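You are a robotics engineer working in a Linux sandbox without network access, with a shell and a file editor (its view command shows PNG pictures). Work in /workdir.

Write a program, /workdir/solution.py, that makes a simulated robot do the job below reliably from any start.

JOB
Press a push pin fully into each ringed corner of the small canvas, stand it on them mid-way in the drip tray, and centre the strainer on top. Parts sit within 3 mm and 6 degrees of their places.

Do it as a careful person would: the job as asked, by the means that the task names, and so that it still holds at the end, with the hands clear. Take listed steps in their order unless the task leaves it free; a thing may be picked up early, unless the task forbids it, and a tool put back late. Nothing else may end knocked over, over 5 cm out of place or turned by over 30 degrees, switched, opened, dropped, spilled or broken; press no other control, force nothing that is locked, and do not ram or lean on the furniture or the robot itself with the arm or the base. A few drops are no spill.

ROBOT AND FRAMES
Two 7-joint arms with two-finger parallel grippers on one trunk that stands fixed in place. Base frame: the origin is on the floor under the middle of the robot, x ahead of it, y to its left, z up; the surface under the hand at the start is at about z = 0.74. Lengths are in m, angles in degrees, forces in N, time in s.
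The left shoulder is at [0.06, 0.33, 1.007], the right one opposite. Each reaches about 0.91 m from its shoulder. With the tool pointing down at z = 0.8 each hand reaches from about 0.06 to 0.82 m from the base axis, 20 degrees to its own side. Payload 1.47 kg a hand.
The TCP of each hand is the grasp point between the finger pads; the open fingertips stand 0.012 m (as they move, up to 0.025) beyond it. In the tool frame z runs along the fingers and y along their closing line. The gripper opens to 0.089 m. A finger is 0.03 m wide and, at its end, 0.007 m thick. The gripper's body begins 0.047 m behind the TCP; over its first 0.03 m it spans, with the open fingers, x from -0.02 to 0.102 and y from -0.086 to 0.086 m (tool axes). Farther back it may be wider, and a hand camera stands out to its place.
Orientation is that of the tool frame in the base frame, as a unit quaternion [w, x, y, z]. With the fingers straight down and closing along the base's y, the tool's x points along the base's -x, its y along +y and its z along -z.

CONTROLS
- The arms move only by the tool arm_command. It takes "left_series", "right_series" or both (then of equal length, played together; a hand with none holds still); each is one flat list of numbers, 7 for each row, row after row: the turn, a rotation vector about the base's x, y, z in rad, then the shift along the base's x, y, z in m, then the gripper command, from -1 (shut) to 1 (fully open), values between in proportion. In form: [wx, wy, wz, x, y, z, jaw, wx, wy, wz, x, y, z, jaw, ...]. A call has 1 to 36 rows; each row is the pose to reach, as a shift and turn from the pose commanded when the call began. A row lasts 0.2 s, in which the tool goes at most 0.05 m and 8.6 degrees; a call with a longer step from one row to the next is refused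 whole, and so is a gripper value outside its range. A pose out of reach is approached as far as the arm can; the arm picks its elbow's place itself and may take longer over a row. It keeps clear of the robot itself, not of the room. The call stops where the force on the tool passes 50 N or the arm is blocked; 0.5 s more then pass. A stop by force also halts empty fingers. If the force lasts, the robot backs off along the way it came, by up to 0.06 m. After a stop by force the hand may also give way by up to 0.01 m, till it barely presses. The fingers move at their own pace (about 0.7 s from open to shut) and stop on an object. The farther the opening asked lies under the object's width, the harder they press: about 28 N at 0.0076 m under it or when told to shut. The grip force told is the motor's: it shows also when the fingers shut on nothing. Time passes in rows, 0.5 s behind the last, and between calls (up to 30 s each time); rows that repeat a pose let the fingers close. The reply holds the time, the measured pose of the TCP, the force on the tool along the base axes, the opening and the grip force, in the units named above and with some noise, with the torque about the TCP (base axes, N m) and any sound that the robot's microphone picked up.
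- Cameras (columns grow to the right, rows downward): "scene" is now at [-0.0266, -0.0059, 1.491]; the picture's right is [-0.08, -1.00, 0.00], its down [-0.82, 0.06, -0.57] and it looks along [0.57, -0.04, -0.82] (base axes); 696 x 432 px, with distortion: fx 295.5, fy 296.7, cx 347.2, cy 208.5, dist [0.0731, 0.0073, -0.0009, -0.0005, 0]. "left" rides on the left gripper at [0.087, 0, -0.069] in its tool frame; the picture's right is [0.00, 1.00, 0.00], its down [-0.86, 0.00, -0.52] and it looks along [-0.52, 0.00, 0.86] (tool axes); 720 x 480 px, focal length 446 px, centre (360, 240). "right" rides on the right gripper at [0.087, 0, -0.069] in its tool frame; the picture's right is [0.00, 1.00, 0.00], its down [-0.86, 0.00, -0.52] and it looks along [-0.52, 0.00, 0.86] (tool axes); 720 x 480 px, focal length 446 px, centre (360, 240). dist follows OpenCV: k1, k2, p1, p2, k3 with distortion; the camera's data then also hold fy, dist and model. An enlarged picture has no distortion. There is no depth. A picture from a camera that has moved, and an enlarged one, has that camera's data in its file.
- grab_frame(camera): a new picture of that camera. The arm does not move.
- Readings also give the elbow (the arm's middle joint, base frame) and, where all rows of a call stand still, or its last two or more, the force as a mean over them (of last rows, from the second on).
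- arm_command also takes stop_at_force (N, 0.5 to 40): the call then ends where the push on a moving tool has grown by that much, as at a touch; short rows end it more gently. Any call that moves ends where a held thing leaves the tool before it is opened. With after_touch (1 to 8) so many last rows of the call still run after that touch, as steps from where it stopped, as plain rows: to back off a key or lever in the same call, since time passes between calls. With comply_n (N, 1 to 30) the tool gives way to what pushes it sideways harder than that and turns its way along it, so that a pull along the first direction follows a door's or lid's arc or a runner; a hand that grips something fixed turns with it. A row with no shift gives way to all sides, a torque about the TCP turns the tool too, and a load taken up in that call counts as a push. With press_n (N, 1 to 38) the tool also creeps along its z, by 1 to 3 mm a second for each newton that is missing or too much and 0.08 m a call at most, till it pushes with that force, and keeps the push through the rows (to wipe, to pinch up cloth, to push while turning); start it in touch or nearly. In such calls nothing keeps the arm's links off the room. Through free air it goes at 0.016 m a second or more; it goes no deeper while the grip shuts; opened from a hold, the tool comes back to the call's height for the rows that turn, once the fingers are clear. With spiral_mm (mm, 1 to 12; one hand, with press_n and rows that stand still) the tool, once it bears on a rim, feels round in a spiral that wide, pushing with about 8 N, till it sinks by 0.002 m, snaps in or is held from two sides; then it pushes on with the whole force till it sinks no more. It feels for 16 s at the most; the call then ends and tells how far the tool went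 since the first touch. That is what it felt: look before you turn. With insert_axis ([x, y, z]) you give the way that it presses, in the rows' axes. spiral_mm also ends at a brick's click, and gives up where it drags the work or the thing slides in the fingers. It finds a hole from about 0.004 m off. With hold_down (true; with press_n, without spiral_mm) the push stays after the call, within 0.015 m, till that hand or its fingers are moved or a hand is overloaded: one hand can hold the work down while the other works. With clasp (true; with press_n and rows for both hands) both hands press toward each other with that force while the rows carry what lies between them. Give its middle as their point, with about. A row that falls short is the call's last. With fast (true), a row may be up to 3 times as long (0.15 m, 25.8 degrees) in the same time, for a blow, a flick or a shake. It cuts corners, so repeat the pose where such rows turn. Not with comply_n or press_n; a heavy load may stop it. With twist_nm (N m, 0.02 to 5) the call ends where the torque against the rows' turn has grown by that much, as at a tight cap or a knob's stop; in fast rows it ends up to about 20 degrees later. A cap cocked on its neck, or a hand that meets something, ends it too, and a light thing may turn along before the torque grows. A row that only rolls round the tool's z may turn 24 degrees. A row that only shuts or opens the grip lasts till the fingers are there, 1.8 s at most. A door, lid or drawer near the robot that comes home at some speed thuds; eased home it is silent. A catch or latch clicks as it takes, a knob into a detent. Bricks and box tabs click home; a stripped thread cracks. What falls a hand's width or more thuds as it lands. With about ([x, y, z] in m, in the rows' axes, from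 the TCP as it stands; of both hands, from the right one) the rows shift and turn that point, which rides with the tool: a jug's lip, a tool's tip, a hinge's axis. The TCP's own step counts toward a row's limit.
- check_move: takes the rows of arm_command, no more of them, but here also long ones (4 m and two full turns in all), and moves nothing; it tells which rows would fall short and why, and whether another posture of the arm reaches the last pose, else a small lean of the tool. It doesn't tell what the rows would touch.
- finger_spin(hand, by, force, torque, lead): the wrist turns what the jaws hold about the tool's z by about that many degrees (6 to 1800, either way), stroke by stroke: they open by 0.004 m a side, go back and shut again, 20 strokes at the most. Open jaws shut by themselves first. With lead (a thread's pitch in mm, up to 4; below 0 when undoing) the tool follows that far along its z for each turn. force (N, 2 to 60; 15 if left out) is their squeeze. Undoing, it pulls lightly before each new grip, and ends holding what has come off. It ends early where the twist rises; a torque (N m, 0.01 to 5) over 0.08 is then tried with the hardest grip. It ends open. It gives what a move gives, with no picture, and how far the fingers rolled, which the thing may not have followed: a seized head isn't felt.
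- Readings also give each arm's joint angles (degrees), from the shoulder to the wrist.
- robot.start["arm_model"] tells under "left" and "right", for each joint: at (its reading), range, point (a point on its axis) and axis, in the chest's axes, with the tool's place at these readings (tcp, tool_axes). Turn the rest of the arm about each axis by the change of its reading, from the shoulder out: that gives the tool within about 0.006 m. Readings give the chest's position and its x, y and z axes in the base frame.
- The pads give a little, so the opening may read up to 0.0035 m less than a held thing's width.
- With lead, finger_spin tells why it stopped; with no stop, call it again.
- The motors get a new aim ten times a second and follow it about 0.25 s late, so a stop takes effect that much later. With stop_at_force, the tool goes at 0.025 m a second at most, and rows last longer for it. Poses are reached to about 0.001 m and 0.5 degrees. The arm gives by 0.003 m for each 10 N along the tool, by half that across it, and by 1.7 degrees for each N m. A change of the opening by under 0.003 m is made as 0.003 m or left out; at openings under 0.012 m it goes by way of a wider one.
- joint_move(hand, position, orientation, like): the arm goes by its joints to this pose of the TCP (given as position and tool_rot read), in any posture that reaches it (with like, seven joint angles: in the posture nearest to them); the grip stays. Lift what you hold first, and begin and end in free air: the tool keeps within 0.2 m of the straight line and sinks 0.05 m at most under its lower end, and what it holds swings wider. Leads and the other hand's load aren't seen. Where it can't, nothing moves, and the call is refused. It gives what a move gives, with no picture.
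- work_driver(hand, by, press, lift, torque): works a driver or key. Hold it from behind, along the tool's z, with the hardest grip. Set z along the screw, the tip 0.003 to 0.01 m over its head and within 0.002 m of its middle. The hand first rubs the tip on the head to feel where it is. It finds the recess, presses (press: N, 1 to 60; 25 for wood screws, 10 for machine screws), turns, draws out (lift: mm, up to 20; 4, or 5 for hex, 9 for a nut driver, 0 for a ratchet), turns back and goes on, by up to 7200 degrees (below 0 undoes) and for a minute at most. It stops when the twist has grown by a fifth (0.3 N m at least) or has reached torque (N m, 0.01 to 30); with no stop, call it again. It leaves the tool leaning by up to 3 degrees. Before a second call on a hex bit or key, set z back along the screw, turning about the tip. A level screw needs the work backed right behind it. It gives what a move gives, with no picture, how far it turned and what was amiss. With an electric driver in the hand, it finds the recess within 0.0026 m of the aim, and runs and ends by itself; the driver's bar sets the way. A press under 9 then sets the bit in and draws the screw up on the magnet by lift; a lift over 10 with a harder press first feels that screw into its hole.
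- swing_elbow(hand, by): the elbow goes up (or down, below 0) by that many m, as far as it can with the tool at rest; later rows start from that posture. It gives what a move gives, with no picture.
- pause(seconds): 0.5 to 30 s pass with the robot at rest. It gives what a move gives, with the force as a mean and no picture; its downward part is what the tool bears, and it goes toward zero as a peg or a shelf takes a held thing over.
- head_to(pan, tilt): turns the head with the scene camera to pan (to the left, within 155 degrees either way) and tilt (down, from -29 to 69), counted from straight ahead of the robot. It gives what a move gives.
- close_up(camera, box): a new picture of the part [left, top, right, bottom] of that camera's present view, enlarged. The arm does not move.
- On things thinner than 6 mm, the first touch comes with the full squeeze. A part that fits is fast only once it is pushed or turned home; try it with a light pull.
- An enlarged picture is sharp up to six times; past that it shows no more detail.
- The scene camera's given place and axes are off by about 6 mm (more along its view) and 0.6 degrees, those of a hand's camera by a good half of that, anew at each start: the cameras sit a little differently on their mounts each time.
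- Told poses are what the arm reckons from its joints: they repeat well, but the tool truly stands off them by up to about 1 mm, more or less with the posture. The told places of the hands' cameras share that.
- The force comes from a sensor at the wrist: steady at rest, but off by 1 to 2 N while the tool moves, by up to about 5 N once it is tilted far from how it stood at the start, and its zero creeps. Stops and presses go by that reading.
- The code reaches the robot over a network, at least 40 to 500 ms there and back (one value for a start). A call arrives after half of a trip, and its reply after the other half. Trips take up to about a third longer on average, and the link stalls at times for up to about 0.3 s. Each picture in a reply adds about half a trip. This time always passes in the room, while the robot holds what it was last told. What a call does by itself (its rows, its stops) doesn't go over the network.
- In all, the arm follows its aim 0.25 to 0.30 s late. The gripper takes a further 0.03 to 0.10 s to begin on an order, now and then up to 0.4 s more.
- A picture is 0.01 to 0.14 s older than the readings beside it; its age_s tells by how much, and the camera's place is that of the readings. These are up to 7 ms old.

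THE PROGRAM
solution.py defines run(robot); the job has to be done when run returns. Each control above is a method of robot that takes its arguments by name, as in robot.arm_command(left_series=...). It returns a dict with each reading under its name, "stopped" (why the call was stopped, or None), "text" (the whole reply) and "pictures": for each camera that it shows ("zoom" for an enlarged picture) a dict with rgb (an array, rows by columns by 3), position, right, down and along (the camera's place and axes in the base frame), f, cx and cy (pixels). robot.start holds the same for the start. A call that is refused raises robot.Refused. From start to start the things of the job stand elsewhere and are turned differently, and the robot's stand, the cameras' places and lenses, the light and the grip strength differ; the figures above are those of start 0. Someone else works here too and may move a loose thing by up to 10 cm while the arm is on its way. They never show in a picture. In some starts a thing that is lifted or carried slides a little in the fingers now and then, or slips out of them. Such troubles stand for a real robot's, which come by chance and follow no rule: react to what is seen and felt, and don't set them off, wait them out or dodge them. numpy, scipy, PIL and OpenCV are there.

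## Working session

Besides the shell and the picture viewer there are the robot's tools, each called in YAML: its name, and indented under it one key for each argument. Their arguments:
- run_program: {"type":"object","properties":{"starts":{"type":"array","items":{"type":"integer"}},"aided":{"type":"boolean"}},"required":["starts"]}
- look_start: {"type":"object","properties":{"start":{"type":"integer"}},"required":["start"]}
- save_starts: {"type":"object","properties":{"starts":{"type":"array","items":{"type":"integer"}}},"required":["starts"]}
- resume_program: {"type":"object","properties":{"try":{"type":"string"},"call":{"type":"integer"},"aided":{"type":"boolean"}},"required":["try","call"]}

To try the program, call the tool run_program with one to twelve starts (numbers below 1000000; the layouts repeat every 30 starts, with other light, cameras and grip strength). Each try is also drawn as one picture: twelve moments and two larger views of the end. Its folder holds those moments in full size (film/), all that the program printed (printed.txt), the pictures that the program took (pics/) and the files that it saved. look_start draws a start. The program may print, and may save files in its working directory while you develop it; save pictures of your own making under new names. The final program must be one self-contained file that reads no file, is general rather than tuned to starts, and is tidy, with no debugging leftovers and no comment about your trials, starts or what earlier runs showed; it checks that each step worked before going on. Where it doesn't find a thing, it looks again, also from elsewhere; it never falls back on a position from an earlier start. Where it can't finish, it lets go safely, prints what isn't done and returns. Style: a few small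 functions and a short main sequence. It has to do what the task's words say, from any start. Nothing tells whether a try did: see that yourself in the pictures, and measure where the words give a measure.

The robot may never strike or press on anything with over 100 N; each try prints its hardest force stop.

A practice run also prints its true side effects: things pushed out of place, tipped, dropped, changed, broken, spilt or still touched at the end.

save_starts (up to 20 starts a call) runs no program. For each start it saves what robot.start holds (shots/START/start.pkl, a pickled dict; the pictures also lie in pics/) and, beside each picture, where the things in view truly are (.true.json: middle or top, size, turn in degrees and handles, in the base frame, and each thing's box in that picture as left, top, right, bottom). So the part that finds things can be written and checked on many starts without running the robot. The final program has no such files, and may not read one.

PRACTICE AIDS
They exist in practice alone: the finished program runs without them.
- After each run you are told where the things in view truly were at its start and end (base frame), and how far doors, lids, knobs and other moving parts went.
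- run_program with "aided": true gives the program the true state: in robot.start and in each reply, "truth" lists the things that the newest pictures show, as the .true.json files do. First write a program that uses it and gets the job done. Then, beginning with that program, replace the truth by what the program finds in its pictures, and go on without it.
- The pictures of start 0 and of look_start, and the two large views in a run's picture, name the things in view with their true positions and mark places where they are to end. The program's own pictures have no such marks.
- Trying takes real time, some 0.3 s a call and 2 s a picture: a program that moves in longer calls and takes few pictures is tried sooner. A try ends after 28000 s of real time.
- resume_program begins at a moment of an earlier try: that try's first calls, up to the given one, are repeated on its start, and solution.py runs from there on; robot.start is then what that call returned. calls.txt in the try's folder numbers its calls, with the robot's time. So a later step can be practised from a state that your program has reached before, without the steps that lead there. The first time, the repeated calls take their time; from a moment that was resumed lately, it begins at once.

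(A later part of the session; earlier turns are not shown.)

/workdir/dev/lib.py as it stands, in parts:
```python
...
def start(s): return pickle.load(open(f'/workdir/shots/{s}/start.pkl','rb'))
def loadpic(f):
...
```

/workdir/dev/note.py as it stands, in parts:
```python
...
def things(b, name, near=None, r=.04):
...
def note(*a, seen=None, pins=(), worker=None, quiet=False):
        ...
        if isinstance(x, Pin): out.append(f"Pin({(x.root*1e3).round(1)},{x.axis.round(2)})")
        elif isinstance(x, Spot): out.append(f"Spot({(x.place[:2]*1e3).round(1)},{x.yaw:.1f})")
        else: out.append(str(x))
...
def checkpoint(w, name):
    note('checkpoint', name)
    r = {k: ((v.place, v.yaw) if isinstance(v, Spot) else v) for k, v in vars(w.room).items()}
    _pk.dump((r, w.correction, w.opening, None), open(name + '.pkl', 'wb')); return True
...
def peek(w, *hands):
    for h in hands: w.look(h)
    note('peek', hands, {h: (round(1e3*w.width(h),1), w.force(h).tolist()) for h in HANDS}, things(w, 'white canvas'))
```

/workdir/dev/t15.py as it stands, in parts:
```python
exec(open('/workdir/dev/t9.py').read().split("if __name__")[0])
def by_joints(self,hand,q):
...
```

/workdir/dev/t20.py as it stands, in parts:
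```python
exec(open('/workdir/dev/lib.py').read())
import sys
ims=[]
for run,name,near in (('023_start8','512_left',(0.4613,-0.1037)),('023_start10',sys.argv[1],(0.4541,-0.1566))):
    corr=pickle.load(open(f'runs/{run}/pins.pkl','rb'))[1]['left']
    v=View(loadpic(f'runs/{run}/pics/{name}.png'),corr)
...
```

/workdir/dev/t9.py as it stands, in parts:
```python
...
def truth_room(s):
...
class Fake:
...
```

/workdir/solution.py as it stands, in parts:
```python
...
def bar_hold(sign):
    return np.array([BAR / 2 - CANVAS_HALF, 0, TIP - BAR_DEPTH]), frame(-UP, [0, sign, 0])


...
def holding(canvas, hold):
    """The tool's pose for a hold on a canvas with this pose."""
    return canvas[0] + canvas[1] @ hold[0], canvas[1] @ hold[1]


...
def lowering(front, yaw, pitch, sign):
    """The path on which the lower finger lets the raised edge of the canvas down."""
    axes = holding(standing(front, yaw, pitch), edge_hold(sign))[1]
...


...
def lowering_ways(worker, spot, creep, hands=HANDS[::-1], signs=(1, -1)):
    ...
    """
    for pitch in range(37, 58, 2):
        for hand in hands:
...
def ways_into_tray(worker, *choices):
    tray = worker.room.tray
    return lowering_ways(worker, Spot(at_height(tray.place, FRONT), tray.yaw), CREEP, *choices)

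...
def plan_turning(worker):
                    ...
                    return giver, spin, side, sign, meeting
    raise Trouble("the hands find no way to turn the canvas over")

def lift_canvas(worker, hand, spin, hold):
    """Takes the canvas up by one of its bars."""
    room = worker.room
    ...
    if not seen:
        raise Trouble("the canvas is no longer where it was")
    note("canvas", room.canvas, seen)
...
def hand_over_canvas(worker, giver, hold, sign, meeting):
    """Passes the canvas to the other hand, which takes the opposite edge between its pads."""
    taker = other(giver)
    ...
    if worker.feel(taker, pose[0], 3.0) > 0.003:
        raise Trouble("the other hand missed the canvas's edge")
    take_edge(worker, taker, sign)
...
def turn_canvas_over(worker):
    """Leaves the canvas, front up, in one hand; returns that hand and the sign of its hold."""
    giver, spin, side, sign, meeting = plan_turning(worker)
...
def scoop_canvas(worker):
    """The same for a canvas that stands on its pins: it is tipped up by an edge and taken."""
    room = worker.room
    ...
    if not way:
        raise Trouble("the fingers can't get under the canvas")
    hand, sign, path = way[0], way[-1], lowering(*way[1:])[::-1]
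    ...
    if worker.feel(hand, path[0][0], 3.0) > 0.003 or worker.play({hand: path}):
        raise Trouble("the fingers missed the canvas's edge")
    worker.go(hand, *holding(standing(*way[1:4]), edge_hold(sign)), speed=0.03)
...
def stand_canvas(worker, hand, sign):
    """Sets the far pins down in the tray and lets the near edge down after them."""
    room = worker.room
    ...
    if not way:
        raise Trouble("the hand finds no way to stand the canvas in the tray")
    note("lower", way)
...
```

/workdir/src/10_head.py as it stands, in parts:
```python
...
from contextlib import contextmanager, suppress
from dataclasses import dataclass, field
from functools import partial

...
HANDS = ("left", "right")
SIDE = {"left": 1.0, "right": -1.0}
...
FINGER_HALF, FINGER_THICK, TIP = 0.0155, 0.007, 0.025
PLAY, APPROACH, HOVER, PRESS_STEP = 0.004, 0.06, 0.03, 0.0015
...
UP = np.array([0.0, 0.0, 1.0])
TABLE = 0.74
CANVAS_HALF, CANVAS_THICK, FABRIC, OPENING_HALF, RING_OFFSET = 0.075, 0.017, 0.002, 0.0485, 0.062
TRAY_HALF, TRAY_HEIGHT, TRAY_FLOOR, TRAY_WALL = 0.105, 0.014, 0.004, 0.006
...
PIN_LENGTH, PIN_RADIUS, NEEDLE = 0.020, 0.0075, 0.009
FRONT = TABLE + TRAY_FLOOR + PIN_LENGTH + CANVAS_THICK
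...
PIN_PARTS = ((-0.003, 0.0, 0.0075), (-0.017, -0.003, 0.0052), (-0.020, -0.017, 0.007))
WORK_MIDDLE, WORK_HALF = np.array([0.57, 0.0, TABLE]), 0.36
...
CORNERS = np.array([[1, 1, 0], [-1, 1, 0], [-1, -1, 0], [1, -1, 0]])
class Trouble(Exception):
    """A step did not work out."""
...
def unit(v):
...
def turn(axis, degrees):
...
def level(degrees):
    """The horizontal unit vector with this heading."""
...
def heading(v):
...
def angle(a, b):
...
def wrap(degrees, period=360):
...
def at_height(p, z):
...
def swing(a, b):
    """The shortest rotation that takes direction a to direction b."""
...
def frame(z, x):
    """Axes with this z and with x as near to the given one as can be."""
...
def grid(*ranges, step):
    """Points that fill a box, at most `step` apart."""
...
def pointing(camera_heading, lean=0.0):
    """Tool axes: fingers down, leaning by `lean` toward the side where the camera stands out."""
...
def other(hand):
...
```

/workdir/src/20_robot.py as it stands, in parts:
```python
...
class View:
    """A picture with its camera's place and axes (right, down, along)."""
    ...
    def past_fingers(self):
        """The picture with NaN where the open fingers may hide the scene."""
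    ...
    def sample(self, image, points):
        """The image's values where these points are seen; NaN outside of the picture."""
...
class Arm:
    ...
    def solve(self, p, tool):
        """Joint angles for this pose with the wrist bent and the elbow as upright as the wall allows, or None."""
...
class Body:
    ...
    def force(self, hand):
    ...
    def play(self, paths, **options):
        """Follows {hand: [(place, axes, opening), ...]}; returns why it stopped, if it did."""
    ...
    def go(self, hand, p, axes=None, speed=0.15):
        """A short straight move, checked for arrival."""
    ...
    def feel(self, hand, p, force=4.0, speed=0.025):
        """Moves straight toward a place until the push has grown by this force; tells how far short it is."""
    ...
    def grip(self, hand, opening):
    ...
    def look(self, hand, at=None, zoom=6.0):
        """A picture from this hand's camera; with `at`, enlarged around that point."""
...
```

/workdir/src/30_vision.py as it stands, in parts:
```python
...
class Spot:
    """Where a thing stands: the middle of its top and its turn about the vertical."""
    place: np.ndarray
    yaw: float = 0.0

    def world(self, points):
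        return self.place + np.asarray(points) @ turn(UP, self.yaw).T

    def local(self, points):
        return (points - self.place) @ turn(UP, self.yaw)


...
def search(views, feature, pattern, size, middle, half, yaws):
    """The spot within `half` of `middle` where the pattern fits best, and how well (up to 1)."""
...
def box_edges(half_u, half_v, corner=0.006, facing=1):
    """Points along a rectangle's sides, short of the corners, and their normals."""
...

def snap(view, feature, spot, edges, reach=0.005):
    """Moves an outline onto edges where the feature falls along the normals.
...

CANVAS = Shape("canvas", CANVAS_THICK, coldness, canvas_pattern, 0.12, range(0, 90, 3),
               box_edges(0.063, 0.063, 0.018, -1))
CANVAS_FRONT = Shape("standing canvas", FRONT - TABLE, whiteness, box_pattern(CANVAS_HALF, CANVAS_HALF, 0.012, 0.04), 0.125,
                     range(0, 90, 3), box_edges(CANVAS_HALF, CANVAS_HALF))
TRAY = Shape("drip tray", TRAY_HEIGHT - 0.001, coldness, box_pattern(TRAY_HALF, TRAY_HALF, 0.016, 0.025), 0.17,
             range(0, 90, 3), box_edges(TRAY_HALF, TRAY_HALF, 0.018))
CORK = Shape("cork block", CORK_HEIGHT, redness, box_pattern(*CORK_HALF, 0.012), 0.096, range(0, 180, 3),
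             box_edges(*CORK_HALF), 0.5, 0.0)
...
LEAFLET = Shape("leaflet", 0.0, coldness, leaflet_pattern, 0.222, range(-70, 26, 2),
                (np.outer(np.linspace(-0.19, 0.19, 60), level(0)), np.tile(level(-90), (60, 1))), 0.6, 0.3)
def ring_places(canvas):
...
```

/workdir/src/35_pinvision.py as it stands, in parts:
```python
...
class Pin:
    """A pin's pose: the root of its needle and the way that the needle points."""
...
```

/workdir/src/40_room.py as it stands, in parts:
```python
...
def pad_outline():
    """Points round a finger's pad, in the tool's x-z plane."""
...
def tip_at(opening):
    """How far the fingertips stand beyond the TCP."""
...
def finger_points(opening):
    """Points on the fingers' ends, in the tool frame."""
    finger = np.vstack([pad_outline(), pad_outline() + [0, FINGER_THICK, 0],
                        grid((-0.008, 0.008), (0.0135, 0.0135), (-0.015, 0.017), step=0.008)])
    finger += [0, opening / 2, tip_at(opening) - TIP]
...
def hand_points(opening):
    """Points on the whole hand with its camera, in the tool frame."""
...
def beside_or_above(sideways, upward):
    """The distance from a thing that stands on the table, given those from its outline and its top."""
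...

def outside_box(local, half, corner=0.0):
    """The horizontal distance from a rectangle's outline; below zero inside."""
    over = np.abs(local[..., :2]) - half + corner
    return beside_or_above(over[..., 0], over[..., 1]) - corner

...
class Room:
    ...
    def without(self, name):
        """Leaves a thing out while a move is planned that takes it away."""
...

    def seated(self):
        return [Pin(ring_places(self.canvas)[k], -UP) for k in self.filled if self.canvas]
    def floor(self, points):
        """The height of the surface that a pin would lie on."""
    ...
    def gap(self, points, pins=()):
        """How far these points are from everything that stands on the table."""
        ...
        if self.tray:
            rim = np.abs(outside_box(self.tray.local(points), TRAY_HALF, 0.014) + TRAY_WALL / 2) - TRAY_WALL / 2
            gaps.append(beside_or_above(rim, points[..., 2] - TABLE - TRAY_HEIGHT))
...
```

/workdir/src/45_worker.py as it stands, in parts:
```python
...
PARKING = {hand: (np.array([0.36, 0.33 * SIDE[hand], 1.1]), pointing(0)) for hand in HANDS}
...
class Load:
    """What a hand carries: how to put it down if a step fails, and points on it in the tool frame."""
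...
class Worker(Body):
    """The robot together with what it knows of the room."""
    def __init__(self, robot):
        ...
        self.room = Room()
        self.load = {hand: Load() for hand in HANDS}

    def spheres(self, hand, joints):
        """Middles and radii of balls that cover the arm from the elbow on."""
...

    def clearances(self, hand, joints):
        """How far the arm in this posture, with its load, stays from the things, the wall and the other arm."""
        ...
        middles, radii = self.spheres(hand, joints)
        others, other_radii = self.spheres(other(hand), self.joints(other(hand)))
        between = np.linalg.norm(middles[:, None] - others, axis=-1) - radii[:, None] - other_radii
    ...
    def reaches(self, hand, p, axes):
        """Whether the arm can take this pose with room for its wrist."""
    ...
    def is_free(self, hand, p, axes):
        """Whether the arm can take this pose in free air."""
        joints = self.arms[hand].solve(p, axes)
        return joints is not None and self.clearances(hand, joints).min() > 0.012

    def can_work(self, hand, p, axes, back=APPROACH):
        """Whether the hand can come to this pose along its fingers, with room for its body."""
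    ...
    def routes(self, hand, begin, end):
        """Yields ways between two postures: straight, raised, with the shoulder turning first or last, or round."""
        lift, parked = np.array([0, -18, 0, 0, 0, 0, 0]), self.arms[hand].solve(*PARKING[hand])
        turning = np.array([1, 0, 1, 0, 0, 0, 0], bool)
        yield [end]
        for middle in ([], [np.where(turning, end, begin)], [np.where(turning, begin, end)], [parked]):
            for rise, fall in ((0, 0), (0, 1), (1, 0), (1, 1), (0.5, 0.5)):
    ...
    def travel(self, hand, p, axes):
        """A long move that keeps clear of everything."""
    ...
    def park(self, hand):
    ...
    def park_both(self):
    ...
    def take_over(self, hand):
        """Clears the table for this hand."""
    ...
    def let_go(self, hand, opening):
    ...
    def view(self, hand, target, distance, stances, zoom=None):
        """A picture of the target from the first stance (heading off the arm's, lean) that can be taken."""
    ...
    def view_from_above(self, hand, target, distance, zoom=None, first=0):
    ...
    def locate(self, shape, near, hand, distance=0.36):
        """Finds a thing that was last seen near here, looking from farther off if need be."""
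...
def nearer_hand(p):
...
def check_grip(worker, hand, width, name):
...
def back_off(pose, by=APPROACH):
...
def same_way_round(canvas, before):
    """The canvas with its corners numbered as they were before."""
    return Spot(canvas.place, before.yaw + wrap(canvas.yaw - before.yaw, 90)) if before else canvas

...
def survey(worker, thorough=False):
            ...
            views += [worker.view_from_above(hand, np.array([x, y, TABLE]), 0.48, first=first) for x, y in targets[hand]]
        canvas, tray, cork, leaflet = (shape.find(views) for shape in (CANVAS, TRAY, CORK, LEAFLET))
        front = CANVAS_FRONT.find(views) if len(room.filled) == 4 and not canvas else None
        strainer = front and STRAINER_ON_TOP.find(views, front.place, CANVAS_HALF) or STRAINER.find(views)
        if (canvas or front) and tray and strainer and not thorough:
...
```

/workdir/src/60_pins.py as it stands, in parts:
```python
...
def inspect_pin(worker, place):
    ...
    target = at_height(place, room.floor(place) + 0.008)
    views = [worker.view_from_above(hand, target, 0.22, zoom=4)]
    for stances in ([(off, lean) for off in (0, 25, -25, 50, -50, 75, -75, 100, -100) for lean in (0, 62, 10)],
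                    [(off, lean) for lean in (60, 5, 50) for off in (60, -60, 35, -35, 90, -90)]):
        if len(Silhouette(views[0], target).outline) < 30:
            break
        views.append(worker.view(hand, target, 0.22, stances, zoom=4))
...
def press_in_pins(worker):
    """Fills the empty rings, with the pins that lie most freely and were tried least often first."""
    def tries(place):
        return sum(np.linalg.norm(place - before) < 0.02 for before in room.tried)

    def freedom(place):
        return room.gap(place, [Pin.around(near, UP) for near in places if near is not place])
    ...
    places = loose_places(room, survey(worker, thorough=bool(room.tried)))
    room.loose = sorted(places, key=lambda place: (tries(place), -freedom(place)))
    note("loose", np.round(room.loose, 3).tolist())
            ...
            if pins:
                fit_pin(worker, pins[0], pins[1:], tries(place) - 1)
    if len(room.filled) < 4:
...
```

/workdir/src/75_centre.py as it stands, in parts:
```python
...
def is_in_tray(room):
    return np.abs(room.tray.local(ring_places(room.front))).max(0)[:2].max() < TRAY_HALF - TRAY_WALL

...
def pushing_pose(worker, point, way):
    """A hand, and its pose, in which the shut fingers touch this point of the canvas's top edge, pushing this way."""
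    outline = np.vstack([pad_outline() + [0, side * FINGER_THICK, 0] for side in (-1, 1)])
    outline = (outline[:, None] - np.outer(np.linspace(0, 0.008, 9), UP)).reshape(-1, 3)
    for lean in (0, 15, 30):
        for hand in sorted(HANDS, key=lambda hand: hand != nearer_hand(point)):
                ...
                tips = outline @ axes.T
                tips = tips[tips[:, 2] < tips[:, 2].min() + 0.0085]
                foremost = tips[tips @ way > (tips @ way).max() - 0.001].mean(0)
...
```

```bash
cd /workdir && cp -r src /tmp/src_023 && python3 - <<'EOF'
import re
def sub(f, a, b, n=1):
    s = open(f).read()
    assert s.count(a) >= 1, (f, a)
    if n == 1: assert s.count(a) == 1, (f, a, s.count(a))
    open(f, 'w').write(s.replace(a, b))

f = 'src/10_head.py'
sub(f, "from dataclasses import dataclass, field\nfrom functools import partial", "from dataclasses import dataclass, field, replace\nfrom functools import cached_property, partial")

f = 'src/30_vision.py'
sub(f, '''    """Where a thing stands: the middle of its top and its turn about the vertical."""
    place: np.ndarray
    yaw: float = 0.0

    def world(self, points):
        return self.place + np.asarray(points) @ turn(UP, self.yaw).T

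    def local(self, points):
        return (points - self.place) @ turn(UP, self.yaw)
''', '''    """Where a thing stands: the middle of its top, its turn about the vertical and the way its top faces."""
    place: np.ndarray
    yaw: float = 0.0
    normal: np.ndarray = field(default_factory=UP.copy)

    @cached_property
    def axes(self):
        return swing(UP, self.normal) @ turn(UP, self.yaw)

    def turned(self, degrees):
        return replace(self, yaw=self.yaw + degrees)

    def world(self, points):
        return self.place + np.asarray(points) @ self.axes.T

    def local(self, points):
        return (points - self.place) @ self.axes
''')
s = open(f).read()
a, b = s.index("def snap("), s.index("CANVAS = Shape(")
s = s[:a] + '''def edge_offsets(view, image, points, normals, span):
    """How far along each normal the image falls most steeply, and whether that is a clear edge."""
    steps = np.linspace(-span, span, 81)
    profiles = view.sample(image, points[:, None] + steps[:, None] * normals[:, None])
    slopes = np.nan_to_num(-ndimage.gaussian_filter1d(profiles, 0.0003 / (span / 40), order=1))
    peak = slopes.max(1, keepdims=True)
    weights = np.maximum(slopes - 0.7 * peak, 0) + 1e-12
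    return weights @ steps / weights.sum(1), peak[:, 0] > max(0.25 * np.percentile(peak, 75), 0.75 * span)


def snap(view, feature, spot, edges, reach=0.005, tilting=False):
    """Moves an outline onto edges where the feature falls along the normals: on its level, or tilting it too.

    Returns the spot and the share of the outline that lies on such an edge.
    """
    local, local_normals = edges
    blur = max(0.6, 0.0003 * view.focal / np.linalg.norm(spot.place - view.place))
    image = cv2.GaussianBlur(feature(view.past_fingers()), None, blur)
    # The freedoms are three shifts, three turns and the size.
    freedom = np.array([0.05, 0.05, 0.05, 0.3, 0.3, 0.2, 0] if tilting else [0.05, 0.05, 0, 0, 0, 0.2, 0.05])
    for span in (2 * reach, reach, 0.002) if tilting else (reach, 0.002):
        points, normals = spot.world(local), local_normals @ spot.axes.T
        offsets, found = edge_offsets(view, image, points, normals, span)
        if found.sum() < 8:
            return spot, 0.0
        arms, rays = points - spot.place, points - view.place
        across = normals - np.outer((normals * rays).sum(1) / (rays @ spot.normal), spot.normal)
        design = np.column_stack([across, np.cross(arms, across), (arms * normals).sum(1)])[found] * freedom
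        fit = least_squares(lambda x: np.r_[(design @ x - offsets[found]) * 1e3, x], np.zeros(7),
                            loss="soft_l1", f_scale=0.2)
        shift, spin, growth = np.split(fit.x * freedom, [3, 6])
        spot = Spot(spot.place + shift, spot.yaw + np.degrees(spin[2]), unit(spot.normal + np.cross(spin, spot.normal)))
        local = local * (1 + np.clip(growth, -0.04, 0.04))
    return spot, np.sum(np.abs(fit.fun[:-7]) < 0.6) / len(local)


@dataclass
class Shape:
    """How a flat thing is recognised."""
    name: str
    height: float
    feature: object
    pattern: object
    size: float
    yaws: object
    edges: tuple
    least_score: float = 0.6
    least_share: float = 0.45
    tilting: bool = False

    def snap(self, view, spot):
        return snap(view, self.feature, spot, self.edges, tilting=self.tilting)

    def find(self, views, near=WORK_MIDDLE, half=WORK_HALF):
        for some in [views] + [[view] for view in views if self.tilting and len(views) > 1]:
            spot, score = search(some, self.feature, self.pattern, self.size,
                                 at_height(near, TABLE + self.height), half, self.yaws)
            if score > self.least_score:
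                spot, share = max((self.snap(view, spot) for view in views), key=lambda fit: fit[1])
                if share >= self.least_share:
                    return spot
        return None


''' + s[b:]
open(f, 'w').write(s)
sub(f, "box_edges(0.063, 0.063, 0.018, -1))", "box_edges(0.063, 0.063, 0.018, -1), 0.4)")
sub(f, '''TRAY = Shape(''', '''ANY_BACK, ANY_FRONT = (replace(shape, least_score=0.35, least_share=0.6, tilting=True) for shape in (CANVAS, CANVAS_FRONT))
TRAY = Shape(''')

f = 'src/40_room.py'
sub(f, "(-0.015, 0.017), step=0.008)", "(-0.015, 0.019), step=0.008)")
sub(f, '''def outside_box(local, half, corner=0.0):
    """The horizontal distance from a rectangle's outline; below zero inside."""
    over = np.abs(local[..., :2]) - half + corner
    return beside_or_above(over[..., 0], over[..., 1]) - corner''', '''def outside_box(local, half):
    """The horizontal distance from a rectangle's outline; below zero inside."""
    over = np.abs(local[..., :2]) - half
    return beside_or_above(over[..., 0], over[..., 1])''')
sub(f, "TRAY_HALF, 0.014)", "TRAY_HALF)")
sub(f, '''    def seated(self):''', '''    def tries(self, place):
        """How often something was to be taken at about this place."""
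        return sum(np.linalg.norm(place - before) < 0.02 for before in self.tried)

    def refresh(self, view):
        """Corrects the places of the things that this view shows, if only in part."""
        for name, shape in (("tray", TRAY), ("canvas", CANVAS), ("cork", CORK)):
            if getattr(self, name):
                spot, share = shape.snap(view, getattr(self, name))
                if share > 0.3:
                    setattr(self, name, spot)

    def seated(self):''')

f = 'src/45_worker.py'
sub(f, '''        self.load = {hand: Load() for hand in HANDS}
''', '''        self.load = {hand: Load() for hand in HANDS}
        self.parked = {hand: self.arms[hand].solve(*PARKING[hand]) for hand in HANDS}
''')
sub(f, '''    def clearances(self, hand, joints):''', '''    def clearances(self, hand, joints, other_joints=None):''')
sub(f, '''self.spheres(other(hand), self.joints(other(hand)))''', '''self.spheres(other(hand), self.joints(other(hand)) if other_joints is None else other_joints)''')
sub(f, '''        """Whether the arm can take this pose in free air."""
        joints = self.arms[hand].solve(p, axes)
        return joints is not None and self.clearances(hand, joints).min() > 0.012''', '''        """Whether the arm can take this pose in free air once the other one is parked."""
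        joints = self.arms[hand].solve(p, axes)
        return joints is not None and self.clearances(hand, joints, self.parked[other(hand)]).min() > 0.012''')
sub(f, '''        lift, parked = np.array([0, -18, 0, 0, 0, 0, 0]), self.arms[hand].solve(*PARKING[hand])
        turning = np.array([1, 0, 1, 0, 0, 0, 0], bool)
''', '''        lift, turning = np.array([0, -18, 0, 0, 0, 0, 0]), np.array([1, 0, 1, 0, 0, 0, 0], bool)
''')
sub(f, "[np.where(turning, begin, end)], [parked]):", "[np.where(turning, begin, end)], [self.parked[hand]]):")
sub(f, "return Spot(canvas.place, before.yaw + wrap(canvas.yaw - before.yaw, 90)) if before else canvas",
       "return replace(canvas, yaw=before.yaw + wrap(canvas.yaw - before.yaw, 90)) if before else canvas")
sub(f, '''        canvas, tray, cork, leaflet = (shape.find(views) for shape in (CANVAS, TRAY, CORK, LEAFLET))
        front = CANVAS_FRONT.find(views) if len(room.filled) == 4 and not canvas else None
''', '''        pinned = len(room.filled) == 4
        canvas, tray, cork, leaflet = (shape.find(views) for shape in (ANY_BACK if pinned else CANVAS, TRAY, CORK, LEAFLET))
        front = ANY_FRONT.find(views) if pinned and not canvas else None
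''')

f = 'src/60_pins.py'
sub(f, '''    views = [worker.view_from_above(hand, target, 0.22, zoom=4)]
''', '''    views = [worker.view_from_above(hand, target, 0.22, zoom=4)]
    if room.gap(target) < 0.04:
        room.refresh(worker.look(hand))
        note("refresh", room.tray, room.canvas, room.cork, things(worker, "tray"), things(worker, "white canvas"), things(worker, "cork"))
''')
sub(f, '''    def tries(place):
        return sum(np.linalg.norm(place - before) < 0.02 for before in room.tried)

''', '')
sub(f, "(tries(place), -freedom(place))", "(room.tries(place), -freedom(place))")
sub(f, "pins[1:], tries(place) - 1)", "pins[1:], room.tries(place) - 1)")
EOF
cat > src/70_canvas.py <<'EOF'


# ---------------------------------------------------------------- turning the canvas over
# The canvas's own frame lies in the middle of its back, with z along the pins and x from the bar
# that the first hand lifts it by toward the edge that the second hand takes.

BAR, BAR_DEPTH, BAR_OPENING, EDGE_DEPTH, CREEP = CANVAS_HALF - OPENING_HALF, 0.011, 0.042, 0.019, 0.006
CANVAS_POINTS = np.vstack([grid((-CANVAS_HALF, CANVAS_HALF), (-CANVAS_HALF, CANVAS_HALF), (-CANVAS_THICK, 0), step=0.038),
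                           RING_OFFSET * CORNERS + PIN_LENGTH * UP])
HEEL = np.array([-RING_OFFSET - PIN_PARTS[2][2], 0, PIN_LENGTH])


def bar_hold(sign):
    return Spot(np.array([BAR / 2 - CANVAS_HALF, 0, TIP - BAR_DEPTH])).place, frame(-UP, [0, sign, 0])


def edge_hold(sign):
    return np.array([CANVAS_HALF + TIP - EDGE_DEPTH, 0, -CANVAS_THICK / 2]), frame([-1, 0, 0], [0, sign, 0])


def holding(canvas, hold):
    """The tool's pose for a hold on a canvas with this pose."""
    return canvas[0] + canvas[1] @ hold[0], canvas[1] @ hold[1]


def lifting_pose(canvas, spin, sign):
    return holding((canvas.place, canvas.turned(spin).axes), bar_hold(sign))


def canvas_load(hold, put_down):
    return Load(put_down, (CANVAS_POINTS - hold[0]) @ hold[1])


def tipped(front, pitch):
    """The pose of a canvas that stood with its front on this spot and is tipped up on the side of the spot's x."""
    flat = front.axes * [1, -1, -1]
    axes = turn(flat[:, 1], pitch) @ flat
    return front.world(-CANVAS_THICK * UP) + (flat - axes) @ HEEL, axes


def lowering(front, pitch, sign):
    """The path on which the lower finger lets the raised edge of the canvas down."""
    axes = holding(tipped(front, pitch), edge_hold(sign))[1]
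    below = np.sign(edge_hold(sign)[1][2, 1])
    path = []
    for done in np.linspace(0, 1, 20)[1:]:
        lowered = done * (pitch + 0.7)
        depth = EDGE_DEPTH - 0.005 * done
        opening = (CANVAS_THICK + 0.006 + depth * np.sin(np.radians(lowered))) / np.cos(np.radians(lowered))
        origin, tilted = tipped(front, pitch - lowered)
        pad = [0, below * opening / 2, tip_at(opening) - depth]
        path.append((origin + CANVAS_HALF * tilted[:, 0] - axes @ pad, axes, opening))
    return path


def can_lower(worker, hand, front, pitch, sign):
    path = lowering(front, pitch, sign)
    place, axes, opening = path[-1]
    points = place + hand_points(opening) @ axes.T
    return (worker.room.gap(points).min() > 0.004 and (points[:, 2] - worker.room.floor(points)).min() > 0.002
            and all(worker.reaches(hand, *back_off((place, axes), back)) for back in (0, 0.075))
            and worker.is_free(hand, path[0][0] + 0.05 * UP, axes))


def lowering_ways(worker, spot, creep, hands=HANDS[::-1], signs=(1, -1)):
    """Yields (hand, front, pitch, sign) for the ways to stand the canvas on this spot, the flattest first.

    On its way down the canvas creeps away from the hand, so it starts that much nearer.
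    """
    for pitch in range(31, 58, 2):
        for hand in hands:
            for front in map(spot.turned, range(0, 360, 90)):
                ways = [(hand, replace(front, place=front.world([creep, 0, 0])), pitch, sign) for sign in signs]
                yield from (way for way in ways if can_lower(worker, *way))


def ways_into_tray(worker, *choices):
    tray = worker.room.tray
    return (way for way in lowering_ways(worker, Spot(at_height(tray.place, FRONT), tray.yaw), CREEP, *choices)
            if way[2] > 36)


def canvas_meeting(worker, holds, giver):
    """The canvas's pose for passing from hand to hand, well inside the table and off the strainer; or None."""
    room = worker.room
    over = room.tray.place - 0.15 * level(heading(room.tray.place))
    off = at_height(over - room.strainer.place, 0)
    for place, meeting in meetings(giver, over + unit(off) * max(0, 0.19 - np.linalg.norm(off)), (0.88, 0.92, 0.97)):
        canvas = place, meeting @ frame([-1, 0, -1], [1, 0, -1])
        if room.gap(place + CANVAS_POINTS @ canvas[1].T).min() > 0.02 and all(
                worker.is_free(hand, *back_off(holding(canvas, hold), back))
                for hand, hold in holds.items() for back in (0, APPROACH)):
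            return canvas
    return None


def lifting_ways(worker, hand, canvas):
    """The (spin, sign) with which this hand can take a bar: untried ones first, then those toward its own side."""
    ways = []
    for spin in range(0, 360, 90):
        for sign in (1, -1):
            place, axes = lifting_pose(canvas, spin, sign)
            fingers = place + finger_points(BAR_OPENING) @ axes.T
            outer = fingers[outside_box(canvas.local(fingers), CANVAS_HALF) > 0]
            if worker.room.gap(outer).min() > 0.002 and worker.can_work(hand, place, axes):
                ways.append((worker.room.tries(place), abs(wrap(canvas.yaw + spin + 90 * SIDE[hand])), spin, sign))
    return [way[2:] for way in sorted(ways)]


def plan_turning(worker):
    """The giver, the bar it lifts by (as a turn of the canvas's frame), the signs of both holds and the meeting."""
    canvas = worker.room.canvas
    with worker.room.without("canvas"):
        for taker, *_, sign in ways_into_tray(worker):
            giver = other(taker)
            for spin, side in lifting_ways(worker, giver, canvas):
                meeting = canvas_meeting(worker, {giver: bar_hold(side), taker: edge_hold(sign)}, giver)
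                if meeting:
                    return giver, spin, side, sign, meeting
    raise Trouble("the hands find no way to turn the canvas over")


def lift_canvas(worker, hand, spin, sign):
    """Takes the canvas up by one of its bars."""
    room = worker.room
    pose = lifting_pose(room.canvas, spin, sign)
    room.tried.append(pose[0])
    worker.grip(hand, BAR_OPENING)
    worker.travel(hand, *back_off(pose, 0.12))
    seen = ANY_BACK.find([worker.look(hand)], room.canvas.place, 0.015)
    if not seen:
        raise Trouble("the canvas is no longer where it was")
    note("canvas", room.canvas, seen, things(worker, "white canvas"))
    pose = lifting_pose(same_way_round(seen, room.canvas), spin, sign)
    worker.go(hand, *back_off(pose, 0.04))
    if worker.feel(hand, pose[0]):
        worker.shift(hand, 0.003 * UP)
    worker.grip(hand, 0.0)
    check_grip(worker, hand, BAR, "canvas")
    room.canvas, worker.load[hand] = None, canvas_load(bar_hold(sign), partial(put_back, worker, hand, pose, BAR_OPENING))
    worker.shift(hand, 0.01 * UP, speed=0.03)
    worker.shift(hand, 0.06 * UP)


def hand_over_canvas(worker, giver, hold, sign, meeting):
    """Passes the canvas to the other hand, which takes the opposite edge between its pads."""
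    taker = other(giver)
    worker.travel(giver, *holding(meeting, hold))
    worker.grip(taker, 0.05)
    pose = holding(meeting, edge_hold(sign))
    worker.travel(taker, *back_off(pose))
    check_grip(worker, giver, BAR, "canvas")
    peek(worker, taker)
    worker.go(taker, *back_off(pose, 0.03))
    if worker.feel(taker, pose[0], 3.0) > 0.003:
        raise Trouble("the other hand missed the canvas's edge")
    take_edge(worker, taker, sign)
    worker.let_go(giver, 0.045)
    worker.go(giver, *back_off(worker.pose(giver), 0.08))


def take_edge(worker, hand, sign):
    worker.grip(hand, 0.0)
    check_grip(worker, hand, CANVAS_THICK, "canvas")
    worker.load[hand] = canvas_load(edge_hold(sign), partial(stand_canvas, worker, hand, sign))


def turn_canvas_over(worker):
    """Leaves the canvas, front up, in one hand; returns that hand and the sign of its hold."""
    giver, spin, side, sign, meeting = plan_turning(worker)
    note("plan", giver, spin, meeting[0], meeting[1][:, 0].round(2))
    lift_canvas(worker, giver, spin, side)
    hand_over_canvas(worker, giver, bar_hold(side), sign, meeting)
    return other(giver), sign


def scoop_canvas(worker):
    """The same for a canvas that stands on its pins: it is tipped up by an edge and taken."""
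    room = worker.room
    front = room.front = worker.locate(ANY_FRONT, room.front.place, nearer_hand(room.front.place), 0.26)
    note("front", front, things(worker, "white canvas"))
    worker.park_both()
    with room.without("front"):
        usable = [(hand, sign) for hand in HANDS for sign in (1, -1) if any(ways_into_tray(worker, [hand], [sign]))]
        ways = [way for way in lowering_ways(worker, front, 0) if (way[0], way[-1]) in usable]
    if not ways:
        raise Trouble("the fingers can't get under the canvas")
    hand, front, pitch, sign = min(ways, key=lambda way: room.tries(way[1].world([CANVAS_HALF, 0, 0])))
    room.tried.append(front.world([CANVAS_HALF, 0, 0]))
    path = lowering(front, pitch, sign)[::-1]
    note("scoop", hand, front, pitch, sign)
    worker.grip(hand, path[0][2])
    worker.travel(hand, *back_off(path[0], 0.075))
    worker.go(hand, *back_off(path[0], 0.04))
    if worker.feel(hand, path[0][0], 3.0) > 0.003 or worker.play({hand: path}):
        raise Trouble("the fingers missed the canvas's edge")
    worker.go(hand, *holding(tipped(front, pitch), edge_hold(sign)), speed=0.03)
    take_edge(worker, hand, sign)
    room.front = None
    worker.shift(hand, 0.05 * UP, speed=0.06)
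    return hand, sign


def stand_canvas(worker, hand, sign):
    """Sets the far pins down in the tray and lets the near edge down after them."""
    room = worker.room
    worker.take_over(hand)
    way = next(ways_into_tray(worker, [hand], [sign]), None)
    if not way:
        raise Trouble("the hand finds no way to stand the canvas in the tray")
    note("lower", *way)
    place, axes = holding(tipped(*way[1:3]), edge_hold(sign))
    worker.travel(hand, place + 0.05 * UP, axes)
    check_grip(worker, hand, CANVAS_THICK, "canvas")
    peek(worker, hand)
    worker.go(hand, place + 0.025 * UP, axes, speed=0.06)
    worker.feel(hand, place - 0.004 * UP, 2.5, speed=0.012)
    note("touch", 1e3 * (worker.pose(hand)[0] - place), worker.force(hand), things(worker, "white canvas"))
    worker.play({hand: lowering(*way[1:])})
    worker.load[hand] = Load()
    worker.go(hand, *back_off(worker.pose(hand), 0.075), speed=0.05)
    room.front = Spot(at_height(room.tray.place, FRONT), room.tray.yaw)
    worker.park(hand)
EOF
python3 - <<'EOF'
def sub(f, a, b):
    s = open(f).read(); assert s.count(a) == 1, (f, a, s.count(a)); open(f, 'w').write(s.replace(a, b))
sub('/workdir/src/70_canvas.py', "Spot(np.array([BAR / 2 - CANVAS_HALF, 0, TIP - BAR_DEPTH])).place", "np.array([BAR / 2 - CANVAS_HALF, 0, TIP - BAR_DEPTH])")
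sub('/workdir/src/70_canvas.py', "for pitch in range(31, 58, 2):", "for pitch in range(37, 58, 2):")
sub('/workdir/src/70_canvas.py', '''    return (way for way in lowering_ways(worker, Spot(at_height(tray.place, FRONT), tray.yaw), CREEP, *choices)
            if way[2] > 36)''', '''    return lowering_ways(worker, Spot(at_height(tray.place, FRONT), tray.yaw), CREEP, *choices)''')
f='/workdir/src/75_centre.py'
sub(f, "np.abs(room.tray.local(ring_places(room.front))).max(0)[:2].max() < TRAY_HALF - TRAY_WALL", "outside_box(room.tray.local(ring_places(room.front)), TRAY_HALF).max() < -TRAY_WALL - 0.004")
sub(f, '''    outline = np.vstack([pad_outline() + [0, side * FINGER_THICK, 0] for side in (-1, 1)])
    outline = (outline[:, None] - np.outer(np.linspace(0, 0.008, 9), UP)).reshape(-1, 3)
''', '''    outline = (finger_points(0.0)[:, None] - np.outer(np.linspace(0, 0.008, 9), UP)).reshape(-1, 3)
''')
sub(f, "tips[:, 2].min() + 0.0085]", "tips[:, 2].min() + 0.0105]")
sub('/workdir/dev/note.py', '''out.append(f"Spot({(x.place[:2]*1e3).round(1)},{x.yaw:.1f})")''', '''out.append(f"Spot({(x.place[:2]*1e3).round(1)},{x.yaw:.1f}" + (f",z{x.place[2]*1e3:.1f},t{angle(x.normal, UP):.1f})" if x.normal[2] < 1 else ")"))''')
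sub('/workdir/dev/note.py', "((v.place, v.yaw) if", "((v.place, v.yaw, v.normal) if")
EOF
sh dev/mk.sh; cat > dev/t21.py <<'EOF'
exec(open('/workdir/dev/lib.py').read())
import time
for run,names in (('023_start8',['499_right','502_right','506_left','508_left','512_left']),('023_start10',['499_right','501_right','505_left','508_left','512_left']),('023_start8',['466_right','469_left','471_left','475_left'])):
    corr=pickle.load(open(f'runs/{run}/pins.pkl','rb'))[1]
    vs=[View(loadpic(f'runs/{run}/pics/{n}.png'),corr[n.split('_')[1]]) for n in names]
    for S in (CANVAS,ANY_BACK,ANY_FRONT):
        t=time.time(); s=S.find(vs[:-1]); print(run,S.name,S.tilting,s,s and round(angle(s.normal,UP),1),round(time.time()-t,1))
        if s:
            for v in vs: q,sh=S.snap(v,s); print('    ',q.place,round(q.yaw,1),q.normal,round(angle(q.normal,UP),1),sh)
EOF
python3 dev/t21.py; grep survey runs/023_start8/log.txt | tail -1 | cut -c1-100
```

```text
023_start8 canvas False Spot(place=array([ 0.4613, -0.1037,  0.757 ]), yaw=np.float64(9.648969398693515), normal=array([0., 0., 1.])) 0.0 0.7
     [ 0.4613 -0.1037  0.757 ] 9.6 [0. 0. 1.] 0.0 0.8645833333333334
     [ 0.4609 -0.1015  0.757 ] 10.2 [0. 0. 1.] 0.0 0.22916666666666666
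     [ 0.4589 -0.1069  0.757 ] 6.5 [0. 0. 1.] 0.0 0.3125
     [ 0.4578 -0.1076  0.757 ] 9.0 [0. 0. 1.] 0.0 0.625
     [ 0.46   -0.1052  0.757 ] 9.6 [0. 0. 1.] 0.0 0.53125
023_start8 canvas True Spot(place=array([ 0.4598, -0.1033,  0.7625]), yaw=np.float64(9.748542297098778), normal=array([-0.1223, -0.0222,  0.9922])) 7.1 0.6
     [ 0.4598 -0.1034  0.7625] 9.8 [-0.1219 -0.0223  0.9923] 7.1 1.0
     [ 0.455  -0.1024  0.7547] 9.6 [-0.1356 -0.0269  0.9904] 7.9 0.5
     [ 0.4545 -0.1058  0.7607] 9.5 [-0.1064 -0.02    0.9941] 6.2 0.4375
     [ 0.4568 -0.1051  0.7622] 9.7 [-0.1129 -0.018   0.9934] 6.6 1.0
     [ 0.4572 -0.1033  0.7647] 9.8 [-0.1163 -0.0158  0.9931] 6.7 1.0
023_start8 standing canvas True Spot(place=array([ 0.4592, -0.1026,  0.77  ]), yaw=np.float64(9.769106604124294), normal=array([-0.1136, -0.0195,  0.9933])) 6.6 0.6
     [ 0.4592 -0.1025  0.77  ] 9.8 [-0.1138 -0.019   0.9933] 6.6 0.9583333333333334
     [ 0.4662 -0.1029  0.7682] 9.7 [-0.1032 -0.0205  0.9945] 6.0 0.40625
     [ 0.4722 -0.0895  0.7913] 9.5 [-0.1052 -0.0223  0.9942] 6.2 0.3958333333333333
     [ 0.4568 -0.1009  0.769 ] 9.8 [-0.1135 -0.0164  0.9934] 6.6 0.8645833333333334
     [ 0.4577 -0.1027  0.7663] 9.7 [-0.1147 -0.0166  0.9933] 6.7 0.875
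023_start10 canvas False Spot(place=array([ 0.4542, -0.1565,  0.757 ]), yaw=np.float64(32.94895671794879), normal=array([0., 0., 1.])) 0.0 1.3
     [ 0.4542 -0.1565  0.757 ] 32.9 [0. 0. 1.] 0.0 1.0
     [ 0.4542 -0.1554  0.757 ] 33.0 [0. 0. 1.] 0.0 0.65625
     [ 0.457  -0.1579  0.757 ] 33.3 [0. 0. 1.] 0.0 0.65625
     [ 0.4567 -0.1569  0.757 ] 33.2 [0. 0. 1.] 0.0 1.0
     [ 0.4554 -0.1572  0.757 ] 33.2 [0. 0. 1.] 0.0 1.0
023_start10 canvas True Spot(place=array([ 0.4543, -0.1569,  0.755 ]), yaw=np.float64(32.94617091469814), normal=array([0.0001, 0.0017, 1.    ])) 0.1 0.6
     [ 0.4543 -0.1569  0.755 ] 32.9 [0.0001 0.0016 1.    ] 0.1 1.0
     [ 0.4529 -0.1553  0.7546] 33.0 [-0.0027  0.0035  1.    ] 0.3 0.65625
     [ 0.4552 -0.16    0.753 ] 33.2 [0.0024 0.0004 1.    ] 0.1 0.65625
     [ 0.4567 -0.1586  0.7546] 33.2 [-0.0017  0.0004  1.    ] 0.1 1.0
     [ 0.4553 -0.1575  0.7563] 33.2 [-0.0017  0.0012  1.    ] 0.1 1.0
023_start10 standing canvas True None None 2.5
023_start8 canvas False Spot(place=array([ 0.3667, -0.08  ,  0.757 ]), yaw=np.float64(87.23904164941902), normal=array([0., 0., 1.])) 0.0 0.6
     [ 0.368  -0.0801  0.757 ] 87.1 [0. 0. 1.] 0.0 0.20833333333333334
     [ 0.3663 -0.0798  0.757 ] 87.2 [0. 0. 1.] 0.0 0.6145833333333334
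     [ 0.3667 -0.08    0.757 ] 87.2 [0. 0. 1.] 0.0 1.0
     [ 0.3674 -0.0797  0.757 ] 87.3 [0. 0. 1.] 0.0 1.0
023_start8 canvas True Spot(place=array([ 0.3661, -0.0817,  0.7536]), yaw=np.float64(87.22106701114362), normal=array([0.0023, 0.0022, 1.    ])) 0.2 0.5
     [ 0.366  -0.0817  0.7537] 87.2 [0.0022 0.0029 1.    ] 0.2 0.20833333333333334
     [ 0.3628 -0.0822  0.7496] 87.9 [-0.0235  0.0249  0.9994] 2.0 0.6354166666666666
     [ 0.3661 -0.0817  0.7536] 87.2 [0.0023 0.0022 1.    ] 0.2 1.0
     [ 0.367 -0.08   0.756] 87.3 [0.0003 0.0017 1.    ] 0.1 1.0
023_start8 standing canvas True None None 1.8
[596 871s r1028] survey Spot([ 461.4 -103.3],9.7) None Spot([601.6  54. ],-0.9) Spot([ 697.2 -128.5]
```

```bash
cd /workdir && python3 - <<'EOF'
def sub(f, a, b):
    s = open(f).read(); assert s.count(a) == 1, (f, a, s.count(a)); open(f, 'w').write(s.replace(a, b))
sub('/workdir/src/30_vision.py', "                if share >= self.least_share:\n", "                if share >= self.least_share and -0.009 < spot.place[2] - TABLE - self.height < 0.03:\n")
EOF
cat > dev/t22.py <<'EOF'
exec(open('/workdir/dev/t15.py').read().split("if __name__")[0])
import sys
from multiprocessing import Pool
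def one(s):
    w=Worker(Fake(start(s))); w.n=0; msg=[]; w.room=truth_room(s); w.park_both(); t0=time.time()
    try:
        g,spin,side,sign,m=plan_turning(w); t=other(g); n0=w.n
        pose=lifting_pose(w.room.canvas,spin,side); w.opening[g]=.042
        w.travel(g,*back_off(pose,.12)); w.room.canvas=None; w.load[g]=canvas_load(bar_hold(side),None); w.opening[g]=.026
        by_joints(w,g,w.arms[g].solve(pose[0]+.07*UP,pose[1])); n=w.n
        w.travel(g,*holding(m,bar_hold(side))); msg.append(w.n-n); n=w.n; w.opening[t]=.05
        w.travel(t,*back_off(holding(m,edge_hold(sign)))); msg.append(w.n-n)
        by_joints(w,t,w.arms[t].solve(*holding(m,edge_hold(sign)))); w.load[g]=Load(); w.load[t]=canvas_load(edge_hold(sign),None); w.opening[t]=0
        by_joints(w,g,w.arms[g].solve(*back_off(holding(m,bar_hold(side)),.08))); n=w.n
        w.park(g); msg.append(w.n-n); n=w.n
        way=next(ways_into_tray(w,[t],[sign])); p,a=holding(tipped(*way[1:3]),edge_hold(sign)); w.travel(t,p+.05*UP,a); msg.append(w.n-n)
        msg+= [g,m[0].round(2),'tray',w.room.tray.place[:2].round(2),'pitch',way[2]]
    except Trouble as e: msg.append(str(e))
    # pin meetings
    for giver in HANDS:
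      for slant in (-120,-90,90,120):
        w=Worker(Fake(start(s))); w.n=0; w.room=truth_room(s); w.park_both()
        held=Pin(np.array([0.004*np.sign(slant),0,.019]),turn([0,1,0],slant)@UP)
        try:
            w.opening[giver]=0; w.travel(giver,np.array([.55,.03*SIDE[giver],.83]),pointing(-30*SIDE[giver]))
            poses=pin_meeting(w,giver,held); n=w.n
            w.travel(giver,*poses[giver]); w.opening[other(giver)]=.026; w.travel(other(giver),*back_off(poses[other(giver)]))
            msg.append(f'{w.n-n}@{poses[giver][0][2]:.2f}')
        except Trouble as e: msg.append(f'[{giver}{slant} {e}]')
    return f'{s} '+' '.join(map(str,msg))+f' {time.time()-t0:.0f}s'
with Pool(8) as p:
    for r in p.map(one,range(30)): print(r)
EOF
nproc; OMP_NUM_THREADS=1 OPENBLAS_NUM_THREADS=1 python3 dev/t22.py
```

```text
2Traceback (most recent call last):
  File "/workdir/dev/t22.py", line 1, in <module>
    exec(open('/workdir/dev/t15.py').read().split("if __name__")[0])
    ~~~~^^^^^^^^^^^^^^^^^^^^^^^^^^^^^^^^^^^^^^^^^^^^^^^^^^^^^^^^^^^^
  File "<string>", line 1
    exec(open('/workdir/dev/t9.py').read().split("
                                                 ^
SyntaxError: unterminated string literal (detected at line 1)
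```

```bash
cd /workdir && sed -i '1s#.*#exec(open("/workdir/dev/t15.py").read().split("\\nif __name__")[0])#' dev/t22.py && sed -i 's/Pool(8)/Pool(2)/' dev/t22.py && OMP_NUM_THREADS=1 OPENBLAS_NUM_THREADS=1 python3 dev/t22.py
```

```text
0 1 1 1 1 left [ 0.47 -0.01  0.97] tray [ 0.68 -0.04] pitch 37 2@0.86 2@0.86 2@0.86 2@0.86 2@0.86 2@0.86 2@0.86 2@0.86 3s
1 1 1 1 1 left [0.46 0.09 0.97] tray [0.6  0.15] pitch 37 2@0.86 2@0.86 2@0.86 2@0.86 2@0.86 [right-90 the left hand finds no free way] 2@0.86 2@0.86 4s
2 1 1 1 1 left [0.48 0.01 0.97] tray [0.7  0.05] pitch 37 2@0.86 2@0.86 2@0.86 2@0.86 2@0.86 2@0.86 2@0.86 2@0.86 3s
3 2 1 1 2 left [0.46 0.08 0.88] tray [0.6 0.1] pitch 43 2@0.86 2@0.86 2@0.86 2@0.86 2@0.86 2@0.86 2@0.86 2@0.86 1s
4 1 1 1 2 left [0.52 0.06 0.88] tray [ 0.68 -0.04] pitch 43 2@0.86 2@0.86 2@0.86 2@0.86 2@0.86 2@0.86 2@0.86 2@0.86 1s
5 1 1 1 1 left [0.51 0.08 0.97] tray [0.66 0.1 ] pitch 39 2@0.86 2@0.86 2@0.86 2@0.86 2@0.86 2@0.86 2@0.86 2@0.86 3s
6 the left hand can't reach its place 2@0.86 2@0.86 2@0.86 2@0.86 2@0.86 2@0.86 2@0.86 2@0.86 3s
7 1 1 1 1 left [0.55 0.1  0.97] tray [0.7 0.1] pitch 37 2@0.86 2@0.86 2@0.86 2@0.86 2@0.86 2@0.86 2@0.86 2@0.86 3s
8 1 1 1 1 left [0.46 0.04 0.97] tray [0.6  0.05] pitch 37 2@0.86 2@0.86 2@0.86 2@0.86 2@0.86 2@0.86 2@0.86 2@0.86 2s
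9 2 1 1 2 left [0.56 0.08 0.88] tray [0.7 0.1] pitch 43 2@0.86 2@0.86 2@0.86 2@0.86 2@0.86 2@0.86 2@0.86 2@0.86 1s
10 1 1 1 1 left [0.46 0.04 0.97] tray [0.6  0.05] pitch 37 2@0.86 2@0.86 2@0.86 2@0.86 2@0.86 2@0.86 2@0.86 2@0.86 3s
11 1 1 1 1 left [0.41 0.07 0.97] tray [0.56 0.1 ] pitch 37 2@0.86 2@0.86 2@0.86 2@0.86 2@0.86 2@0.86 2@0.86 2@0.86 4s
12 2 1 1 2 left [0.51 0.04 0.88] tray [0.66 0.05] pitch 43 2@0.86 2@0.86 2@0.86 2@0.86 2@0.86 2@0.86 2@0.86 2@0.86 1s
13 1 1 1 1 left [0.46 0.04 0.97] tray [0.6  0.05] pitch 37 2@0.86 2@0.86 2@0.86 2@0.86 2@0.86 2@0.86 2@0.86 2@0.86 2s
14 2 1 1 2 left [ 0.52 -0.02  0.88] tray [ 0.68 -0.11] pitch 43 2@0.86 2@0.86 2@0.86 2@0.86 2@0.86 2@0.86 2@0.86 2@0.86 1s
15 1 1 1 1 left [ 0.47 -0.01  0.97] tray [ 0.68 -0.04] pitch 37 2@0.86 2@0.86 2@0.86 2@0.86 2@0.86 2@0.86 2@0.86 2@0.86 3s
16 1 1 1 1 left [0.5  0.08 0.97] tray [0.66 0.1 ] pitch 37 2@0.86 2@0.86 2@0.86 2@0.86 2@0.86 2@0.86 2@0.86 2@0.86 3s
17 2 1 1 2 left [0.51 0.08 0.88] tray [0.66 0.1 ] pitch 43 2@0.86 2@0.86 2@0.86 2@0.86 2@0.86 2@0.86 2@0.86 2@0.86 2s
18 1 1 1 2 left [0.46 0.04 0.88] tray [0.6  0.05] pitch 37 2@0.86 2@0.86 2@0.86 2@0.86 2@0.86 2@0.86 2@0.86 2@0.86 1s
19 2 1 1 2 left [0.56 0.08 0.88] tray [0.7 0.1] pitch 43 2@0.86 2@0.86 2@0.86 2@0.86 2@0.86 2@0.86 2@0.86 2@0.86 2s
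20 the left hand can't reach its place 2@0.86 2@0.86 2@0.86 2@0.86 2@0.86 2@0.86 2@0.86 2@0.86 1s
21 1 1 1 1 left [0.47 0.02 0.97] tray [ 0.68 -0.04] pitch 37 2@0.86 2@0.86 2@0.86 2@0.86 2@0.86 2@0.86 2@0.86 2@0.86 3s
22 2 1 1 2 left [0.46 0.08 0.88] tray [0.6 0.1] pitch 43 2@0.86 2@0.86 2@0.86 2@0.86 2@0.86 2@0.86 2@0.86 2@0.86 2s
23 1 1 1 1 left [0.48 0.01 0.97] tray [0.7  0.05] pitch 37 2@0.86 2@0.86 2@0.86 2@0.86 2@0.86 2@0.86 2@0.86 2@0.86 3s
24 2 1 1 1 left [ 0.54 -0.    0.92] tray [ 0.68 -0.11] pitch 37 2@0.86 2@0.86 2@0.86 2@0.86 2@0.86 2@0.86 2@0.86 2@0.86 2s
25 1 1 1 1 left [0.46 0.08 0.97] tray [0.6 0.1] pitch 37 2@0.86 2@0.86 2@0.86 2@0.86 2@0.86 2@0.86 2@0.86 2@0.86 3s
26 1 1 1 1 left [0.46 0.08 0.97] tray [0.6 0.1] pitch 37 2@0.86 2@0.86 2@0.86 2@0.86 2@0.86 2@0.86 2@0.86 2@0.86 3s
27 2 1 1 2 left [ 0.53 -0.08  0.88] tray [ 0.68 -0.11] pitch 43 2@0.86 2@0.86 2@0.86 2@0.86 2@0.86 2@0.86 2@0.86 2@0.86 1s
28 1 1 1 1 left [0.55 0.08 0.97] tray [0.7 0.1] pitch 37 2@0.86 2@0.86 2@0.86 2@0.86 2@0.86 2@0.86 2@0.86 2@0.86 3s
29 1 1 1 1 left [0.45 0.   0.97] tray [ 0.75 -0.11] pitch 37 2@0.86 2@0.86 2@0.86 2@0.86 2@0.86 2@0.86 2@0.86 2@0.86 3s
```

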